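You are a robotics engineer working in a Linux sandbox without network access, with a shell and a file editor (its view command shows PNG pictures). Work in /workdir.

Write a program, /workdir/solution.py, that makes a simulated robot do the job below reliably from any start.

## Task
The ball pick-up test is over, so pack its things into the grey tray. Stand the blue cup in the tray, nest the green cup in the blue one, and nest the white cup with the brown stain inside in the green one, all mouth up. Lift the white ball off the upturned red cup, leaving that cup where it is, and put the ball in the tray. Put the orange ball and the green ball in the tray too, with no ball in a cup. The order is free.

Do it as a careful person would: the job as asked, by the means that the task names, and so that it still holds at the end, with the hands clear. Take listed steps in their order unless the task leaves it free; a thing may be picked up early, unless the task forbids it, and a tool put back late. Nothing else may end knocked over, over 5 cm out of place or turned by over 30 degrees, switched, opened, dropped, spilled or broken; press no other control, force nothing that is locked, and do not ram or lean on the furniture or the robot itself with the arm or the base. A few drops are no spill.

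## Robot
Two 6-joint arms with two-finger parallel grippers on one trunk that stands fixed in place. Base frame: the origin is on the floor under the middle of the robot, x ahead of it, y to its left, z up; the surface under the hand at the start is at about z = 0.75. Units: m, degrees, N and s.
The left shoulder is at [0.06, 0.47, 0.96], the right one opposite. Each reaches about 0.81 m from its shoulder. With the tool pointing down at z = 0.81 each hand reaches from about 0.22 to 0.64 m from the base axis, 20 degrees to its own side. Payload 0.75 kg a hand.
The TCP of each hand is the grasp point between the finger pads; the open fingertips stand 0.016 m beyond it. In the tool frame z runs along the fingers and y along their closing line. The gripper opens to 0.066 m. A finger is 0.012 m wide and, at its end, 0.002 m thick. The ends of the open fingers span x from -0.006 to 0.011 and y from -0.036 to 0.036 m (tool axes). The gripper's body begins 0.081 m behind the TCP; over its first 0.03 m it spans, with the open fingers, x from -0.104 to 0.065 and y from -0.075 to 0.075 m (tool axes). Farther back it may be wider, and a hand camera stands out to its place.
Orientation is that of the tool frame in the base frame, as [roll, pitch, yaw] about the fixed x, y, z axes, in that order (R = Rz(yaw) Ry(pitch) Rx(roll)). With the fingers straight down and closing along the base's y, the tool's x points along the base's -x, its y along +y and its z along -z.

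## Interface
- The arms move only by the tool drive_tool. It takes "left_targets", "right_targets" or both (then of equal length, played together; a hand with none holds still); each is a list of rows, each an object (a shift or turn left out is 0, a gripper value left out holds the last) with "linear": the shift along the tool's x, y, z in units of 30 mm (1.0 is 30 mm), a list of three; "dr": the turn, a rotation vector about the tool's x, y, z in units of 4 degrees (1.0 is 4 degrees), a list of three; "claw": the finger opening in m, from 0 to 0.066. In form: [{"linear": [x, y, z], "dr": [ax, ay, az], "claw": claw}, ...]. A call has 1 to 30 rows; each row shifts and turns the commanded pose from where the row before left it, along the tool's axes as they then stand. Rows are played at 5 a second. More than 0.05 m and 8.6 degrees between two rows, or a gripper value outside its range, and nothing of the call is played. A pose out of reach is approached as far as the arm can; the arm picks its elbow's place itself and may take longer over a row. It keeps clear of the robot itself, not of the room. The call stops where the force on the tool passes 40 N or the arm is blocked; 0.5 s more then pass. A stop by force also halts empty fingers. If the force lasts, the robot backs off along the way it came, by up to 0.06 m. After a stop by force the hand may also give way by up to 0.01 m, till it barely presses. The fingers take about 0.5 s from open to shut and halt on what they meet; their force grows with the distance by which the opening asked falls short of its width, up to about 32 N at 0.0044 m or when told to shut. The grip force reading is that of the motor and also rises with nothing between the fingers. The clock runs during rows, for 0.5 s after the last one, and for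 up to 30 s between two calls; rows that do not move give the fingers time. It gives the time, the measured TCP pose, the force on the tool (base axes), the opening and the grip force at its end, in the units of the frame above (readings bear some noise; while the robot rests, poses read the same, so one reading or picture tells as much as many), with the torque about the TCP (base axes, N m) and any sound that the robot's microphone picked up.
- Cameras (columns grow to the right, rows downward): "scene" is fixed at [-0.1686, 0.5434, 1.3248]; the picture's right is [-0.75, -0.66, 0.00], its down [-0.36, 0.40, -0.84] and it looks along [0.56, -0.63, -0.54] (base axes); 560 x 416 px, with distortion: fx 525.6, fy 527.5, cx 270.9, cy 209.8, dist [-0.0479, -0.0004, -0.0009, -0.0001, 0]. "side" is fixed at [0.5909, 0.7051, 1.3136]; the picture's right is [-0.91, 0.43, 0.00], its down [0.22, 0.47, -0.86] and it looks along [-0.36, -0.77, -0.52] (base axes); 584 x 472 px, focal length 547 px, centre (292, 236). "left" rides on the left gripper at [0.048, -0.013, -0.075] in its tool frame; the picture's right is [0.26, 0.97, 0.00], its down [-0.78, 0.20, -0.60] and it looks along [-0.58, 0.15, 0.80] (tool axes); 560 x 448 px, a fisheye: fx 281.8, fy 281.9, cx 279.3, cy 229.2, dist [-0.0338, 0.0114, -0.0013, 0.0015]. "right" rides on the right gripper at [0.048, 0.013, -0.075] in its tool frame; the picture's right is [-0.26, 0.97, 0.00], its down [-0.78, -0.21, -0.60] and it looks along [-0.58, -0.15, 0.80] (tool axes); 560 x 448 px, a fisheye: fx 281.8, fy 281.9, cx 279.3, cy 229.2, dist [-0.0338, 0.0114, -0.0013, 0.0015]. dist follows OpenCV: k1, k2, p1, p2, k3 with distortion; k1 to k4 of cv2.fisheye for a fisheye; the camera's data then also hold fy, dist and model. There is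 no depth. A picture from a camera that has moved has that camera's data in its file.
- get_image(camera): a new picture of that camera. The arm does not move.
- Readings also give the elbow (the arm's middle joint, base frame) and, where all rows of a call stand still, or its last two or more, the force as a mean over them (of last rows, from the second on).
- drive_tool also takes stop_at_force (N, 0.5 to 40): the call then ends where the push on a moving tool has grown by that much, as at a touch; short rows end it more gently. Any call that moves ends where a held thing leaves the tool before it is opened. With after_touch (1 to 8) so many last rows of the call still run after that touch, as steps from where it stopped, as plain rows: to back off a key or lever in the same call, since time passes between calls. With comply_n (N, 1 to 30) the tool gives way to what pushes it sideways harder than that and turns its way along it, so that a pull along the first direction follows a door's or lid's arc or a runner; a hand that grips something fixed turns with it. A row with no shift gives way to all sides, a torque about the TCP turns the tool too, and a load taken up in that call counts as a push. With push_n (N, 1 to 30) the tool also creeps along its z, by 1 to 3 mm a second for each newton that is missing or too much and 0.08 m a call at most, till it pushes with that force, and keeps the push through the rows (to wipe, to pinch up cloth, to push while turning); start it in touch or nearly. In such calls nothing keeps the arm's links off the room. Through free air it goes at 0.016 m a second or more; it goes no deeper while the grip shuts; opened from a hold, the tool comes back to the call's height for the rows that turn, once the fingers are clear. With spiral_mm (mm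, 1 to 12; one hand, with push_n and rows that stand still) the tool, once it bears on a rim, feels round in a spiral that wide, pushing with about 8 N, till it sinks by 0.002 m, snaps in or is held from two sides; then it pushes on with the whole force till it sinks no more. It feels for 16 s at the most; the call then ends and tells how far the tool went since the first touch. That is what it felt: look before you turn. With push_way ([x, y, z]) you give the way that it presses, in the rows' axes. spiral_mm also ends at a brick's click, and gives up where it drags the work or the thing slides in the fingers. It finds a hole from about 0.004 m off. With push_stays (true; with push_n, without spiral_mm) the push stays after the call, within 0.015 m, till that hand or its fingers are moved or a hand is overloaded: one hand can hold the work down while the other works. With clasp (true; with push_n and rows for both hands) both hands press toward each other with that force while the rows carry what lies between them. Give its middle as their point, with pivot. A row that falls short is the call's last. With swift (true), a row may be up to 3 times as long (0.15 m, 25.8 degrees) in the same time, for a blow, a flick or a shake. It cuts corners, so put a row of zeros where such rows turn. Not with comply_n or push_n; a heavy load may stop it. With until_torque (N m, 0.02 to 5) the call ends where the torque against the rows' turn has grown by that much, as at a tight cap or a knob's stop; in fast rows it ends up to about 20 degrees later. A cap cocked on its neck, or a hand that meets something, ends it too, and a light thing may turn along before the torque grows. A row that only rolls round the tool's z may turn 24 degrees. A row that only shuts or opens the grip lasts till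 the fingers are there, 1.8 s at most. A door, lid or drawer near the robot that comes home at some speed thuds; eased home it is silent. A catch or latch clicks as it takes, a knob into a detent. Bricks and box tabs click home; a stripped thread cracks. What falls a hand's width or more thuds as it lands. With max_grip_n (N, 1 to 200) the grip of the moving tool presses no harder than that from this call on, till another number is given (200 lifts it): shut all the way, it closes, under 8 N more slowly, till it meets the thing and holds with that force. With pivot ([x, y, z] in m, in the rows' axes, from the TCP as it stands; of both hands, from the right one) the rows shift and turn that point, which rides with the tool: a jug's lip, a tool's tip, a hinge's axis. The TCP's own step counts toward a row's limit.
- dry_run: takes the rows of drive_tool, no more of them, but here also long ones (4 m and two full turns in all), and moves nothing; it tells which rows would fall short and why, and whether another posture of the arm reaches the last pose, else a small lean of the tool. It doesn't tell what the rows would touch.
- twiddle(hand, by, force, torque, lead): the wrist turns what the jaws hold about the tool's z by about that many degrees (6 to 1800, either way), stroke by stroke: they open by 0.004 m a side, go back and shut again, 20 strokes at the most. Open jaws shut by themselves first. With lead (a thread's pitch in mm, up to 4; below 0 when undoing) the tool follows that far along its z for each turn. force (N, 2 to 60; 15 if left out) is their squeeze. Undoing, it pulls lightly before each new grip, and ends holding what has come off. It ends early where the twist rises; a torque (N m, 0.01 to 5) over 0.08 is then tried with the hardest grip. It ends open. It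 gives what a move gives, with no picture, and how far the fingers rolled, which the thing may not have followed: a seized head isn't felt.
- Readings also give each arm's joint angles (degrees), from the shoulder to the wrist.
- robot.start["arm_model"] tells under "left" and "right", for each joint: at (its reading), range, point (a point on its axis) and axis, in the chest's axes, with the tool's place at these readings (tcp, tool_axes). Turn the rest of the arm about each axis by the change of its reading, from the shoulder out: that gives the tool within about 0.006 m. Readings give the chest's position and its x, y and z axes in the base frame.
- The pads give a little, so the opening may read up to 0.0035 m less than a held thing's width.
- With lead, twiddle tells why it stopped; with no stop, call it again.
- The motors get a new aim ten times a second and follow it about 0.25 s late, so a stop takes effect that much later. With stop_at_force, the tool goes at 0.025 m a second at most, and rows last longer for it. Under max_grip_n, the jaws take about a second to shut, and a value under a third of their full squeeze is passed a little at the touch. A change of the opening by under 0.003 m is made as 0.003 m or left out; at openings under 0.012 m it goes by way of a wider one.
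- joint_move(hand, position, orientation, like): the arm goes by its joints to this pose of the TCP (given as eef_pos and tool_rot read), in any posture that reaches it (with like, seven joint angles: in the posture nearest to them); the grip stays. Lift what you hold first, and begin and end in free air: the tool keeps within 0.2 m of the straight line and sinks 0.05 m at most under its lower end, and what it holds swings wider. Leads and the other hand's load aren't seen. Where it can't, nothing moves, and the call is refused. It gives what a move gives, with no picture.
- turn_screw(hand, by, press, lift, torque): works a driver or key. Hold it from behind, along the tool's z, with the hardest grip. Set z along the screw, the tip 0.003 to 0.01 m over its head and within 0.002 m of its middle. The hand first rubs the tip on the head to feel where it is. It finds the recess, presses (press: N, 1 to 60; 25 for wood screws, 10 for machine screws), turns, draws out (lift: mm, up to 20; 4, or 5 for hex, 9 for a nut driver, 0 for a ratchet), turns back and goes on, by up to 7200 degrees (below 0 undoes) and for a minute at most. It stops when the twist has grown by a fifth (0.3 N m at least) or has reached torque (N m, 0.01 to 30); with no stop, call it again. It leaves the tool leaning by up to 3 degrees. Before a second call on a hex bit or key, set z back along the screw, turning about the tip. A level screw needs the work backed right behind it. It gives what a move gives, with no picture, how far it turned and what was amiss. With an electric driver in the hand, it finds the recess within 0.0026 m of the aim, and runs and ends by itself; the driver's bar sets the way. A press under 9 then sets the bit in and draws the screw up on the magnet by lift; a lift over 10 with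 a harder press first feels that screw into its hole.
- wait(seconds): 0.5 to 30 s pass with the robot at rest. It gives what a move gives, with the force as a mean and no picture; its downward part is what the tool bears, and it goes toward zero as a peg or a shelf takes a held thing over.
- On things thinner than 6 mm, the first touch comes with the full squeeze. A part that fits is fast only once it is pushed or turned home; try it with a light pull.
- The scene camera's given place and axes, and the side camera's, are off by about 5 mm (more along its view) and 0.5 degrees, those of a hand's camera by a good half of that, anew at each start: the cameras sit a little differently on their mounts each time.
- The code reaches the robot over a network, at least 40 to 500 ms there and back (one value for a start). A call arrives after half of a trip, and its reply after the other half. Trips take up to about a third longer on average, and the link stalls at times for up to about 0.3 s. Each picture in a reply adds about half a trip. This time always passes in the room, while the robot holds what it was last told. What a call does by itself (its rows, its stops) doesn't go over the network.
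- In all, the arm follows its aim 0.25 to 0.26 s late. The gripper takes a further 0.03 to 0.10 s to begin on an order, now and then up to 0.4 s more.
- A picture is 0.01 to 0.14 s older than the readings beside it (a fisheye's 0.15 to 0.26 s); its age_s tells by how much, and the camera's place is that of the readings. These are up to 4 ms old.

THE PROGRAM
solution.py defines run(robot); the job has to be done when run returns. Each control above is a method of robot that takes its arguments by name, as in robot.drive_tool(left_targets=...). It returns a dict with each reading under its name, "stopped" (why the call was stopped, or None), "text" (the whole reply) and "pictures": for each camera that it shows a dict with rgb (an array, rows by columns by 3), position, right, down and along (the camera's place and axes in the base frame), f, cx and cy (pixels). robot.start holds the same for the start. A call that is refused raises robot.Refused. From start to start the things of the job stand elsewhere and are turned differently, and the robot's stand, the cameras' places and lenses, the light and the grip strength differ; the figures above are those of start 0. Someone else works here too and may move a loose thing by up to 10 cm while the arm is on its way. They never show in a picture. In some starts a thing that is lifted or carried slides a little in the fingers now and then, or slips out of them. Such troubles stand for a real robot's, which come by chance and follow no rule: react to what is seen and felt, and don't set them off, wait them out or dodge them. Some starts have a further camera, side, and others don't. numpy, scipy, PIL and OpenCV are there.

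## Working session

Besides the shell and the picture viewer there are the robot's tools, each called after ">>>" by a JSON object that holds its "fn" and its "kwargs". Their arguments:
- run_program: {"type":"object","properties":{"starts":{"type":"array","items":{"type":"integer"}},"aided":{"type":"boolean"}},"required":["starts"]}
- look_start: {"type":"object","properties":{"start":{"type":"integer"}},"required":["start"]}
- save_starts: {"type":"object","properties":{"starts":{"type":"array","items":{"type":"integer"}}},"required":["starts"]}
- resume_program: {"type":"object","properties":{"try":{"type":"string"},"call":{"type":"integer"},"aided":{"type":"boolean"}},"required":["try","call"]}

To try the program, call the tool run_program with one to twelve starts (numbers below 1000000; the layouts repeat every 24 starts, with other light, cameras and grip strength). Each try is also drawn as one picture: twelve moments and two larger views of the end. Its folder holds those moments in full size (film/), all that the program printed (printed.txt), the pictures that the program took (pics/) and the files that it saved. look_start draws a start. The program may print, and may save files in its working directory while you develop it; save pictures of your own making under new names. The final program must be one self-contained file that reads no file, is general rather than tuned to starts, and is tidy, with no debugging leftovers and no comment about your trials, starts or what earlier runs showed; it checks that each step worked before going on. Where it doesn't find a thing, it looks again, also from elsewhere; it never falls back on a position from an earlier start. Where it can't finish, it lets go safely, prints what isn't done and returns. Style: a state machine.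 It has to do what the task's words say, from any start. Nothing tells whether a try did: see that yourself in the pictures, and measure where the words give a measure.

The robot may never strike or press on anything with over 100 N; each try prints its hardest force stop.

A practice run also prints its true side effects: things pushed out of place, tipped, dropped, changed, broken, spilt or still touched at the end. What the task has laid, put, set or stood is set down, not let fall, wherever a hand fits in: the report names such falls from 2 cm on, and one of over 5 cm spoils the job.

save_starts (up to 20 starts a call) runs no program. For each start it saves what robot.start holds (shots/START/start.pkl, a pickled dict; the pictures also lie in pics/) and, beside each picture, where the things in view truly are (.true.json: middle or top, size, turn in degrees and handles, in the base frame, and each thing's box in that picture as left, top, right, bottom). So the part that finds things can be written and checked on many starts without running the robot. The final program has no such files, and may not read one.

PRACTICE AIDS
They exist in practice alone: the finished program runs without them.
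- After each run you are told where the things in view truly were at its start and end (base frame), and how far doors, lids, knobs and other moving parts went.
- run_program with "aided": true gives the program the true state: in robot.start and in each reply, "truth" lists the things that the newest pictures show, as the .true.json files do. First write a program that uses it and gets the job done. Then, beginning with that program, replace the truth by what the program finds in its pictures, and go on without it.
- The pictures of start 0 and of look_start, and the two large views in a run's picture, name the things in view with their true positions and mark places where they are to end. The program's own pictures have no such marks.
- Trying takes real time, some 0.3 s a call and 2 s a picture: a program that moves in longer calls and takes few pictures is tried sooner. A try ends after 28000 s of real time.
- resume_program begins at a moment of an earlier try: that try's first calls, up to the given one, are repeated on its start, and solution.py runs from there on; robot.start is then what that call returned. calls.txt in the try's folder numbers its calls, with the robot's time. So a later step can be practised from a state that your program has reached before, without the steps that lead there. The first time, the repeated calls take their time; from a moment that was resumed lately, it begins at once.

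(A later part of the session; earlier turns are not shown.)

View /workdir/view/see.png

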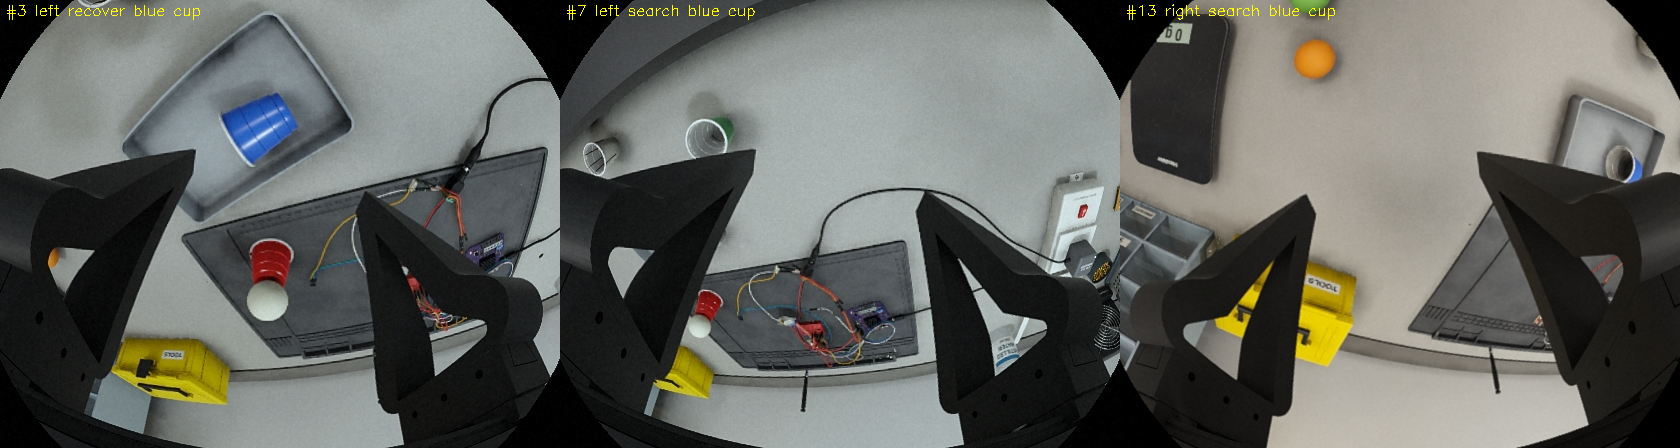

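```bash
cd /workdir && cat dev/build.sh && dev/build.sh final && wc -l solution.py dev/p*.py && cat dev/p0_head.py dev/p1_vision.py
```

```text
#!/bin/bash
cd /workdir
if [ "$1" = final ]; then cat dev/p[0-9]_*.py > solution.py; else cat dev/p[0-9]_*.py dev/z_dev.py > solution.py; fi
python3 -m py_compile solution.py && wc -l solution.py
1578 solution.py
  1578 solution.py
    94 dev/p0_head.py
   492 dev/p1_vision.py
   220 dev/p2_arm.py
   261 dev/p3_bench.py
   146 dev/p4_plan.py
   365 dev/p5_job.py
  3156 total
"""Pack three cups (nested) and three balls into the grey tray.

The fixed cameras give a rough map of the bench. Every grip and every set-down
is then guided by the working hand's own camera, by fitting the known shapes
(cup rim, ball outline, tray outline) to its pictures. A state machine picks the
next step from what is seen, and checks each step before it goes on.
"""
import collections
import copy

import cv2
import numpy as np
from scipy.spatial.transform import Rotation

# Sizes of the things (m).
TABLE_Z = 0.75
BALL_R = 0.02
CUP_H, CUP_R, CUP_FOOT_R = 0.045, 0.025, 0.016
RIM_R, RIM_TUBE = 0.0237, 0.0013          # the rolled rim: a ring of round section
RIM_H = CUP_H - RIM_TUBE
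NEST_RISE = 0.0065
TRAY_HALF = np.array([0.085, 0.055])
TRAY_H, TRAY_WALL, TRAY_FLOOR, TRAY_CORNER = 0.028, 0.003, 0.004, 0.011
ON_RED_CUP = 0.046                        # height of the seat that the upturned cup gives a ball
BENCH = (0.12, 0.80, -0.62, 0.62)         # x and y range that is searched
STAND_FRONT, STAND_TOP = 0.175, 0.835     # the plate that the robot's arms stand on
POSE_ERROR = 0.01                         # by how much a hand may lie off its reading
BACK_ROW, BACK_ROW_TOP = 0.73, 0.89       # the back of the bench, where tall things stand
CLUTTER_H = 0.025                         # taken as the height of other things on the bench

# Heights of the moves (m).
TRAVEL_Z = 0.90                           # of the empty hand
CARRY_Z = 0.812                           # of a carried thing's underside, at least
LAST_DESCENT = 0.036                      # from the last look to where a thing is let go
NEST_RELEASE = 0.016                      # of a cup's rim above that of the cup it is let go in

CUPS = ("blue cup", "green cup", "white cup")          # in nesting order
BALLS = ("white ball", "orange ball", "green ball")

UP = np.array([0.0, 0.0, 1.0])


# ---------------------------------------------------------------- geometry

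def rot(vector):
    return Rotation.from_rotvec(np.array(vector, float)).as_matrix()


def rotvec(matrix):
    return Rotation.from_matrix(matrix).as_rotvec()


def norm(v):
    return np.linalg.norm(v, axis=-1)


def unit(v):
    return v / np.maximum(norm(v), 1e-12)[..., None]


def flat_distance(a, b):
    return norm(np.asarray(a)[..., :2] - np.asarray(b)[..., :2])


def at_height(point, z):
    return np.array([point[0], point[1], z])


def circle(n):
    angle = np.arange(n) * 2 * np.pi / n
    return np.c_[np.cos(angle), np.sin(angle), np.zeros(n)]


def ring(centre, axis, radius, n):
    """n points on the circle about each centre and axis."""
    u = unit(np.cross(axis, [0.31, 0.95, 0.02]))
    v = np.cross(axis, u)
    c = circle(n)
    spokes = c[:, :1] * u[..., None, :] + c[:, 1:2] * v[..., None, :]
    return np.asarray(centre)[..., None, :] + np.asarray(radius)[..., None, None] * spokes


def turn_onto(a, b):
    """The least rotation that takes the unit vector a to b."""
    return rot(unit(np.cross(a, b)) * np.arccos(np.clip(a @ b, -1, 1)))


def degrees_between(a, b):
    return np.degrees(np.arccos(np.clip(a @ b, -1, 1)))


def box_about(point, reach):
    return point[0] - reach, point[0] + reach, point[1] - reach, point[1] + reach


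# ------------------------------------------------------------------ vision

class View:
    """A picture with its camera model.

    `tone` holds, per pixel, log brightness and the log ratios red/green and
    blue/green, all taken against the bare bench as this camera shows it.
    """

    def __init__(self, picture, bench_tone=None):
        self.origin = np.array(picture["position"], float)
        axes = np.array([picture["right"], picture["down"], picture["along"]], float).T
        self.axes = Rotation.from_matrix(axes).as_matrix()
        self.focal = np.array([picture["f"], picture.get("fy", picture["f"])])
        self.centre = np.array([picture["cx"], picture["cy"]])
        self.fisheye = picture.get("model") == "fisheye"
        self.dist = np.zeros(5)
        dist = picture.get("dist", ())
        self.dist[:len(dist)] = dist
        rgb = np.asarray(picture["rgb"], np.float32)
        log = np.log(cv2.GaussianBlur(rgb, (0, 0), 0.7) + 8)
        self.tone = np.dstack([log.mean(2), log[..., 0] - log[..., 1], log[..., 2] - log[..., 1]])
        self.bench_tone = self.measure_bench() if bench_tone is None else bench_tone
        self.tone -= self.bench_tone

    def measure_bench(self):
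        tones = self.plan(self.tone, TABLE_Z, (0.22, 0.46, -0.5, 0.5), 0.005).reshape(-1, 3)
        tones = tones[np.isfinite(tones[:, 0])]
        if len(tones) < 200:
            tones = self.tone.reshape(-1, 3)
        return np.median(tones[tones[:, 0] >= np.median(tones[:, 0])], 0)

    def turn_about(self, pivot, turn):
        self.origin = pivot + turn @ (self.origin - pivot)
        self.axes = turn @ self.axes

    def hiding(self, *solids):
        """A copy of the view in which these convex point sets are blanked out."""
        mask = np.zeros(self.tone.shape[:2], np.uint8)
        for points in solids:
            pixels = np.clip(self.project(points.reshape(-1, 3)), -3000, 3000)
            cv2.fillConvexPoly(mask, cv2.convexHull(np.rint(pixels).astype(np.int32)), 1)
        view = copy.copy(self)
        view.tone = np.where(mask[..., None] > 0, np.float32(np.nan), self.tone)
        return view

    def project(self, points):
        c = (np.asarray(points) - self.origin) @ self.axes
        k = self.dist
        if self.fisheye:
            r = np.maximum(np.hypot(c[..., 0], c[..., 1]), 1e-9)
            t = np.minimum(np.arctan2(r, c[..., 2]), 1.6)
            t2 = t * t
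            t = t * (1 + t2 * (k[0] + t2 * (k[1] + t2 * (k[2] + t2 * k[3]))))
            xy = c[..., :2] * (t / r)[..., None]
        else:
            z = np.maximum(c[..., 2], 1e-3)
            x, y = c[..., 0] / z, c[..., 1] / z
            r2 = np.minimum(x * x + y * y, 1.0)
            g = 1 + r2 * (k[0] + r2 * (k[1] + r2 * k[4]))
            xy = np.stack([x * g + 2 * k[2] * x * y + k[3] * (r2 + 2 * x * x),
                           y * g + 2 * k[3] * x * y + k[2] * (r2 + 2 * y * y)], -1)
        return xy * self.focal + self.centre

    def slide_to(self, point, z):
        """The point at height z that is seen in the same place."""
        ray = point - self.origin
        return self.origin + ray * (z - self.origin[2]) / ray[2]

    def pixels_per_m(self, point):
        return self.focal[0] / norm(point - self.origin)

    def sample(self, image, pixels):
        """Values of the image at these pixels; NaN where nothing is seen."""
        shape = pixels.shape[:-1]
        count = int(np.prod(shape))
        grid = np.zeros((count // 1024 + 1) * 2048, np.float32)
        grid[:2 * count] = np.clip(pixels, -9, 9999).ravel()
        values = cv2.remap(image, grid.reshape(-1, 1024, 2), None, cv2.INTER_LINEAR,
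                           borderValue=(np.nan,) * 3)
        values = values.reshape((-1,) + image.shape[2:])[:count].reshape(shape + image.shape[2:])
        if self.fisheye:
            values[norm(pixels - self.centre) > 1.03 * self.focal[0]] = np.nan
        return values

    def tones_at(self, points):
        return self.sample(self.tone, self.project(points))

    def plan(self, image, z, box, step):
        """The image laid out on the level plane at height z, indexed [x, y]."""
        return self.sample(image, self.project(level_grid(z, box, step)))


def level_grid(z, box, step):
    x, y = np.meshgrid(np.arange(box[0], box[1], step), np.arange(box[2], box[3], step),
                       indexing="ij")
    return np.dstack([x, y, np.full_like(x, z)])


def peaks(scores, points, least, apart, most):
    """The best-scoring points that lie well apart, best first."""
    keep = scores >= least
    scores, points = scores[keep], points[keep]
    found = []
    while len(scores) and len(found) < most:
        best = points[np.argmax(scores)]
        found.append(best)
        keep = flat_distance(points, best) > apart
        scores, points = scores[keep], points[keep]
    return found


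def is_colour(tone, colour):
    light, red, blue = tone[..., 0], tone[..., 1], tone[..., 2]
    if colour == "orange ball":
        return (red > 0.2) & (red < 0.75) & (blue < -0.42)
    if colour == "green ball":
        return (red < -0.17) & (blue < -0.3) & (blue < 1.25 * red)
    if colour == "white ball":           # with the glow that a coloured neighbour throws on it
        return (abs(red) < 0.09 - np.minimum(blue, 0) / 2) & (blue > -0.4) & (blue - red < 0.03) & (light > -1.3)
    if colour == "blue cup":
        return (blue > 0.22) & (red < -0.08)
    if colour == "green cup":
        return (red < -0.25) & (blue < -0.12) & (blue > 1.1 * red)
    if colour == "white cup":
        return (abs(red) < 0.1) & (abs(blue) < 0.12) & (light > -1.2)
    if colour == "red cup":
        return (red > 0.7) & (blue > -0.35)
    if colour == "stain":
        return (red - blue > 0.25) & (red > 0.1) & (light < -0.7)
    raise ValueError(colour)


def channels(tone):
    """Red, green and blue, as shares of the bench's, from a tone."""
    green = tone[..., 0] - (tone[..., 1] + tone[..., 2]) / 3
    return np.exp(np.stack([green + tone[..., 1], green, green + tone[..., 2]], -1))


def fit_outline(view, outline, guess, spread, respond, spans):
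    """Fit the parameters of a closed outline to the edges in a picture.

    outline(parameters) gives its points in space. respond(at) gives the edge
    strength (1 for a clear edge), where at(shift) samples the tones across the
    outline. Returns the parameters, and how well they fit (see Sighting).
    """
    guess, spread = np.array(guess, float), np.array(spread, float)
    x = guess.copy()
    for span in spans:
        pixels = view.project(outline(x))
        tangent = unit(np.roll(pixels, -1, 0) - np.roll(pixels, 1, 0))
        normal = np.c_[tangent[:, 1], -tangent[:, 0]]
        normal *= np.sign(np.sum(normal * (pixels - pixels.mean(0))))
        steps = np.arange(-span, span + 0.01, 0.25)

        def at(shift):
            return view.sample(view.tone, pixels[:, None] + (steps + shift)[:, None] * normal[:, None])

        response = respond(at)
        seen = np.isfinite(response).all(1)
        response = np.nan_to_num(response)
        best = np.argmax(response * (1 - 0.25 * (steps / span) ** 2), 1)
        strength = response[np.arange(len(best)), best] * seen * (abs(steps[best]) < span - 0.1)
        edges = pixels + steps[best, None] * normal
        weight = np.clip(strength, 0, 1) ** 2

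        def misfit(parameters):
            return np.sum((edges - view.project(outline(parameters))) * normal, 1)

        for scale in (0.6 * span, 0.3 * span, 0.2 * span):
            error = misfit(x)
            slope = np.stack([(error - misfit(x + d)) * 100 for d in np.diag(spread / 100)], 1)
            w = 2 * weight / (1 + (error / max(scale, 0.5)) ** 2) ** 2
            x += spread * np.linalg.solve(slope.T * w @ slope + np.eye(len(x)),
                                          slope.T * w @ error - (x - guess) / spread)
    hits = (abs(misfit(x)) < max(1.0, 0.4 * span)) & (strength > 0.5)
    return x, (hits.sum() / max(seen.sum(), 1), hits.mean(), np.mean(hits * strength))


class Sighting:
    """Where a fit put a thing, and how well.

    `support` is the share of the outline in view that lies on an edge, `cover`
    that share of the whole outline, and `clarity` the edges' mean strength.
    """

    def __init__(self, centre, quality=(1, 1, 1), axis=UP, yaw=0.0):
        self.centre, self.axis, self.yaw = centre, axis, yaw
        self.support, self.cover, self.clarity = quality
        self.named_by_looks = True
        self.nested = None


def fit_rim(view, centre, axis=UP, height_spread=0.01, tilt_spread=0.08, shade=0.0):
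    half = max(RIM_TUBE * view.pixels_per_m(centre), 0.9)
    # Close by, the rim's inner edge is sharp only on the side towards the camera.
    towards = unit(ring(centre, axis, RIM_R, 72) - centre) @ unit(np.cross(np.cross(axis, view.origin - centre), axis))
    close = np.clip(half - 2, 0, 1)
    inner_share = (0.5 + 0.35 * close * np.clip(2 * towards - 0.5, -1, 0.4))[:, None]

    def outline(x):
        return ring(x[:3], rot([x[3], x[4], 0]) @ axis, RIM_R, 72)

    def respond(at):
        gap = min(1.0, half)
        inner = at(gap - half)[..., 0] - at(-gap - half)[..., 0]
        outer = at(half - gap)[..., 0] - at(half + gap)[..., 0]
        if shade:           # in the hand's shadow, the rim may be darker than what lies behind it
            outer = np.maximum(outer, -shade * outer)
        inner, outer = (np.sign(step) * np.log1p(abs(step) / 0.05) for step in (inner, outer))
        return inner_share * inner + (1 - inner_share) * outer

    x, quality = fit_outline(
        view, outline, np.r_[centre, 0, 0], [0.01, 0.01, height_spread, tilt_spread, tilt_spread],
        respond, [half + 2, 0.5 * half + 1.5, 2])
    return Sighting(x[:3], quality, rot([x[3], x[4], 0]) @ axis)


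def rim_scores(view, z, box):
    """For each point of a level grid: how much of a bright rim lies round it."""
    step, margin = 0.001, 30
    wide = np.array(box) + np.array([-1, 1, -1, 1]) * margin * step
    light = view.plan(np.ascontiguousarray(view.tone[..., 0]), z, wide, step)
    light = cv2.GaussianBlur(light, (3, 3), 0.6)
    rows, cols = light.shape[0] - 2 * margin, light.shape[1] - 2 * margin
    total, seen = np.zeros((2, rows, cols), np.float32)
    spokes = circle(40)[:, :2]
    for spoke in spokes:
        inner, on, outer = (light[i:i + rows, j:j + cols] for i, j in
                            np.rint(margin + np.outer(RIM_R / step + np.array([-3.5, 0, 3.5]), spoke)).astype(int))
        ridge = np.clip((on - np.maximum(inner, outer)) / 0.06 + 0.1, -0.2, 1)
        known = np.isfinite(ridge)
        total += np.where(known, ridge, 0)
        seen += known
    return total / np.maximum(seen, len(spokes) / 2), level_grid(z, wide, step)[margin:-margin, margin:-margin]


def find_rims(view, heights, box, most=6, least=0.3, **spreads):
    """Level cup rims at about one of these heights, best first."""
    maps = [rim_scores(view, z, box) for z in heights]
    scores = np.concatenate([m[0].ravel() for m in maps])
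    points = np.concatenate([m[1].reshape(-1, 3) for m in maps])
    rims = []
    for point in peaks(scores, points, least, 0.02, most):
        rim = fit_rim(view, point, **spreads)
        if 0.4 < rim.support < 0.9 and len(heights) > 1:       # it may be a lower one of nested rims
            rim = max([rim] + [fit_rim(view, rim.centre + n * NEST_RISE * UP, **spreads) for n in (1, 2)],
                      key=lambda fit: fit.support)
        rims.append(rim)
    return rims


def cup_colours(view, rim):
    """Shares of each colour on the visible outer wall, and of stain inside."""
    depths = np.linspace(0.008, 0.04, 9)
    radii = np.interp(depths, [0, CUP_H], [RIM_R - 0.001, CUP_FOOT_R])
    middles = rim.centre - depths[:, None] * rim.axis
    wall = ring(middles, np.tile(rim.axis, (len(depths), 1)), radii, 36)
    floor = ring(np.tile(rim.centre - 0.04 * rim.axis, (3, 1)), np.tile(rim.axis, (3, 1)),
                 np.array([0.004, 0.008, 0.011]), 12)

    def off_axis_at_rim(points):
        ray = view.origin - points
        reach = ((rim.centre - points) @ rim.axis) / (ray @ rim.axis)
        return norm(points + reach[..., None] * ray - rim.centre)

    facing = np.sum(unit(wall - middles[:, None]) * unit(view.origin - wall), -1) > 0.25
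    shares = {}
    beyond_rim = off_axis_at_rim(wall) > CUP_R + 2.5 / view.pixels_per_m(rim.centre)
    for points, names in ((wall[facing & beyond_rim], CUPS),
                          (floor[off_axis_at_rim(floor) < RIM_R - 0.003], ("stain",))):
        tones = view.tones_at(points)
        tones = tones[np.isfinite(tones[:, 0])]
        if len(tones) >= 5:
            shares.update({name: is_colour(tones, name).mean() for name in names})
    return shares


def count_nested(view, rim):
    """How many cups stand one in another, the blue one included; None if the view doesn't tell.

    The more there are, the farther under the top rim the blue wall begins.
    """
    near = unit((view.origin - rim.centre) * [1, 1, 0])
    edge = rim.centre + RIM_R * rot(np.radians(np.arange(-30, 31, 10))[:, None] * UP) @ near
    ray = unit(view.origin - edge.mean(0))
    if rim.cover < 0.7 or ray @ near < 0.42 or NEST_RISE * (ray @ near) * view.pixels_per_m(rim.centre) < 4:
        return None
    depths = np.arange(0, 3 * NEST_RISE - 0.001, 0.0005)
    tones = view.tones_at(edge + RIM_TUBE * unit(near - ray * (ray @ near)) - depths[:, None, None] * UP)
    blue = is_colour(tones, "blue cup").mean(1) > 0.5
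    if not blue.any() or np.isnan(tones[:np.argmax(blue) + 1]).mean() > 0.2:
        return None
    return 1 + int((depths[np.argmax(blue)] + 0.001) / NEST_RISE)


def ball_outline(view, centre, n, scale=1.0):
    ray = centre - view.origin
    sine = np.minimum(BALL_R / norm(ray), 0.9)
    return ring(centre - ray * (sine ** 2)[..., None], unit(ray),
                scale * BALL_R * np.sqrt(1 - sine ** 2), n)


def tone_step(inner, outer, name):
    """How clearly two tones differ, as at the edge of this ball (1 is clear)."""
    step = inner - outer
    if name == "white ball":
        return norm(step * [1, 2, 2]) / 0.12
    return norm(step * [0.25, 1, 1]) / 0.15


def fit_ball(view, name, centre, height_spread=0.01):
    size = BALL_R * view.pixels_per_m(centre)
    inset = max(2.0, 0.05 * size)

    def respond(at):
        inner, outer, own = at(-1), at(1), at(-inset - 1)
        step = (channels(inner) - channels(outer)) / np.mean(channels(own), -1, keepdims=True)
        if name == "white ball":
            step = norm(step) + 2 * np.maximum(tray_tint(outer - inner), 0)
        else:
            step = norm(step - 0.7 * np.mean(step, -1, keepdims=True))
        return np.log1p(step / 0.08) * np.where(is_colour(own, name), 1, 0.3)

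    x, quality = fit_outline(
        view, lambda x: ball_outline(view, x, 60), centre, [0.01, 0.01, height_spread],
        respond, [0.15 * size + 2, 0.1 * size + 1.5, 0.05 * size + 1.5, 2])
    return Sighting(x, quality)


def find_balls(view, name, heights, box, most=3, least=0.3, **spreads):
    """Balls of this colour with their middle at about one of these heights, best first."""
    points = np.concatenate([level_grid(z, box, 0.003).reshape(-1, 3) for z in heights])
    for scale in (0.1, 0.55):
        inside = is_colour(view.tones_at(ball_outline(view, points, 6, scale)), name)
        points = points[inside.mean(1) > 0.45]
    if not len(points):
        return []
    core, inner, outer = (view.tones_at(ball_outline(view, points, 20, s)) for s in (0.64, 0.88, 1.12))
    sharpness = tone_step(inner, outer, name) - 0.7 * tone_step(inner, core, name)
    scores = np.nansum(np.tanh(np.maximum(sharpness, 0)) * is_colour(inner, name) * is_colour(core, name), 1)
    scores /= np.maximum(np.isfinite(inner + outer)[..., 0].sum(1), 12)
    fits = [fit_ball(view, name, point, **spreads) for point in peaks(scores, points, least, 0.015, most)]
    return sorted(fits, key=lambda fit: -fit.support - fit.cover / 2)


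def tray_edge(n=80):
    """Points round the tray's outer wall in its own frame, with their normals."""
    straight = TRAY_HALF - TRAY_CORNER
    arcs = [np.r_[straight * corner, 0] + TRAY_CORNER * circle(24)[np.arange(6 * i, 6 * i + 7) % 24]
            for i, corner in enumerate([(1, 1), (-1, 1), (-1, -1), (1, -1)])]
    path = np.vstack(arcs + [arcs[0][:1]])
    length = np.r_[0, np.cumsum(norm(np.diff(path, axis=0)))]
    marks = np.linspace(0, length[-1], n, endpoint=False)
    points = np.stack([np.interp(marks, length, path[:, i]) for i in range(3)], 1)
    return points, unit(np.cross(np.roll(points, -1, 0) - np.roll(points, 1, 0), UP))


TRAY_EDGE, TRAY_NORMALS = tray_edge()


def tray_tint(tone):
    return tone[..., 2] - tone[..., 1]


def fit_tray(view, centre, yaw, stray, height_spread, tilt_spread):
    """Fit the tray's silhouette, up to `stray` from the guess; its centre is the middle of its underside."""
    turn = rot(yaw * UP)
    facing = np.sum(TRAY_NORMALS @ turn.T * (view.origin - centre - TRAY_EDGE @ turn.T), 1) > 0
    shape = TRAY_EDGE + np.where(facing, 0.001, TRAY_H)[:, None] * UP
    scale = view.pixels_per_m(centre)
    gap = max(2.0, 0.0015 * scale)

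    def outline(x):
        return x[:3] + shape @ (rot([x[4], x[5], 0]) @ rot(x[3] * UP)).T

    def respond(at):
        inner, outer = (tray_tint(at(side * gap) + at(side * gap * 2)) / 2 for side in (-1, 1))
        by_tint = cv2.blur(inner - outer, (5, 1)) / 0.06
        # Against a ground of the tray's own tint, only brightness shows its edge.
        by_light = (at(-gap / 2) - at(gap / 2))[..., 0] / 0.16
        by_light = np.tanh(np.where(facing[:, None], abs(by_light), by_light)) * (np.minimum(inner, outer) > 0.04)
        return np.maximum(by_tint, by_light) * ((inner < 0.3) & (outer > -0.12))

    x, quality = fit_outline(
        view, outline, np.r_[centre, yaw, 0, 0], [stray, stray, height_spread, 10 * stray, tilt_spread, tilt_spread],
        respond, [stray * scale + 1, stray / 2 * scale + 1, 0.002 * scale + 2.5, 0.001 * scale + 3])
    return Sighting(x[:3], quality, rot([x[4], x[5], 0]) @ UP, x[3])


def find_tray(view, box, yaws):
    """The place and yaw of the patch of the tray's size that is most bluer than the bench round it."""
    step, margin = 0.003, 38
    wide = np.array(box) + np.array([-1, 1, -1, 1]) * margin * step
    z = TABLE_Z + TRAY_H / 2
    tone = view.plan(view.tone, z, wide, step)
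    tint = tray_tint(tone)
    usable = (tone[..., 0] > -0.9) & (tint > -0.1) & (tint < 0.2)
    vote = np.where(usable, np.clip((tint - 0.05) / 0.03, -1, 1), 0).astype(np.float32)
    offsets = level_grid(0, np.array([-margin, margin + 0.5, -margin, margin + 0.5]) * step, step)
    best = (-np.inf, None, None)
    for yaw in yaws:
        outside = np.max(abs(offsets @ rot(yaw * UP))[..., :2] - TRAY_HALF, -1)
        inner, band = outside < 0, (outside > 0.006) & (outside < 0.022)
        template = (inner / inner.sum() - band / band.sum()).astype(np.float32)
        scores = cv2.matchTemplate(vote, template, cv2.TM_CCORR) / 2
        i, j = np.unravel_index(np.argmax(scores), scores.shape)
        if scores[i, j] > best[0]:
            best = scores[i, j], np.array([box[0] + i * step, box[2] + j * step, TABLE_Z]), yaw
    return best[1:]


def floor_light(view, tray):
    """How bright the floor of a supposed tray is; a dark mat has the tray's tint but not its light."""
    floor = level_grid(TRAY_H / 2, (-0.07, 0.071, -0.04, 0.041), 0.01) @ rot(tray.yaw * UP).T
    light = view.tones_at(tray.centre + floor)[..., 0]
    return np.nanmedian(light) if np.isfinite(light).any() else -np.inf


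def find_red_cup(view):
    """Where the upturned red cup stands, or None."""
    points = level_grid(TABLE_Z, BENCH, 0.003).reshape(-1, 3)
    heights = np.array([0.01, 0.02, 0.03])
    wall = ring(heights[:, None] * UP, np.tile(UP, (3, 1)),
                np.interp(heights, [0, CUP_H], [RIM_R - 0.002, CUP_FOOT_R]), 12).reshape(-1, 3)
    points = points[is_colour(view.tones_at(points[:, None] + wall[12:24:3]), "red cup").any(1)]
    if not len(points):
        return None
    facing = unit(wall * [1, 1, 0]) @ unit(view.origin - points).T > -0.1
    red = is_colour(view.tones_at(points[:, None] + wall), "red cup") & facing.T
    around = is_colour(view.tones_at(points[:, None] + 0.034 * circle(12)), "red cup")
    scores = red.sum(1) / facing.sum(0) - around.mean(1)
    if scores.max() < 0.6:
        return None
    best = points[np.argmax(scores)]
    return points[(scores > scores.max() - 0.08) & (flat_distance(points, best) < 0.015)].mean(0)


def bare_bench(view):
    """On a 5 mm grid over the bench: where this picture shows the bare top."""
    tone = view.plan(view.tone, TABLE_Z, BENCH, 0.005)
    return (abs(tone[..., 0]) < 0.4) & (abs(tone[..., 1]) < 0.06) & (abs(tray_tint(tone)) < 0.05)


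def fingertip_edges(width):
    """Points on the fingertips' outlines in the tool frame, and their edges' directions."""
    along = np.linspace(0.15, 0.85, 8)[:, None]
    points, directions = [], []
    for side in (-1, 1):
        pad, back = side * width / 2, side * (width / 2 + 0.0023)
        corners = np.array([[0.0116, back + side * 0.0063, 0.0], [0.0082, back, 0.016],
                            [0.0082, pad, 0.016], [-0.0015, pad, 0.016], [-0.0053, pad, -0.004]])
        for a, b in corners[[[0, 1], [2, 3], [3, 4]]]:
            points.append(a + along * (b - a))
            directions.append(np.tile(-side * unit(b - a), (8, 1)))
    return np.vstack(points), np.vstack(directions)


def fit_fingertips(view, tcp, axes, width):
    """By how much (tool axes) the fingertips seem shifted, and the share of their edges found."""
    points, directions = fingertip_edges(width)
    light = np.exp(view.tone[..., 0])

    def pixels(shift):
        return view.project(tcp + (points + shift) @ axes.T)

    tangent = unit(pixels(0.001 * directions) - pixels(0))
    normal = np.c_[tangent[:, 1], -tangent[:, 0]]

    def contrast(places, normals, gap):
        outside, inside = (view.sample(light, places + side * gap * normals) for side in (1, -1))
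        return np.nan_to_num(outside - inside) * (view.sample(light, places - 3 * normals) < 0.45)

    steps = np.arange(-0.012, 0.0121, 0.001)
    shifts = np.stack(np.meshgrid(steps, steps, steps[::2]), -1).reshape(-1, 3)
    scores = np.clip(contrast(pixels(shifts[:, None]), normal, 3), 0, 0.15).mean(1)
    shift = shifts[np.argmax(scores - 0.5 * norm(shifts))]
    for span in (4, 2):
        offsets = np.arange(-span, span + 0.01, 0.25)
        places = pixels(shift)[:, None] + offsets[:, None] * normal[:, None]
        response = contrast(places, normal[:, None], 1)
        edges = places[np.arange(len(places)), np.argmax(response, 1)]
        found = response.max(1) > 0.04
        for _ in range(3):
            error = np.sum((edges - pixels(shift)) * normal, 1)
            slope = np.stack([np.sum((pixels(shift + d) - pixels(shift)) * normal, 1)
                              for d in 0.001 * np.eye(3)], 1)
            w = found / (1 + error ** 2)
            shift = shift + 0.001 * np.linalg.solve(slope.T * w @ slope + 0.1 * np.eye(3), slope.T * w @ error)
    return shift, np.mean(found & (abs(error) < 1))
```

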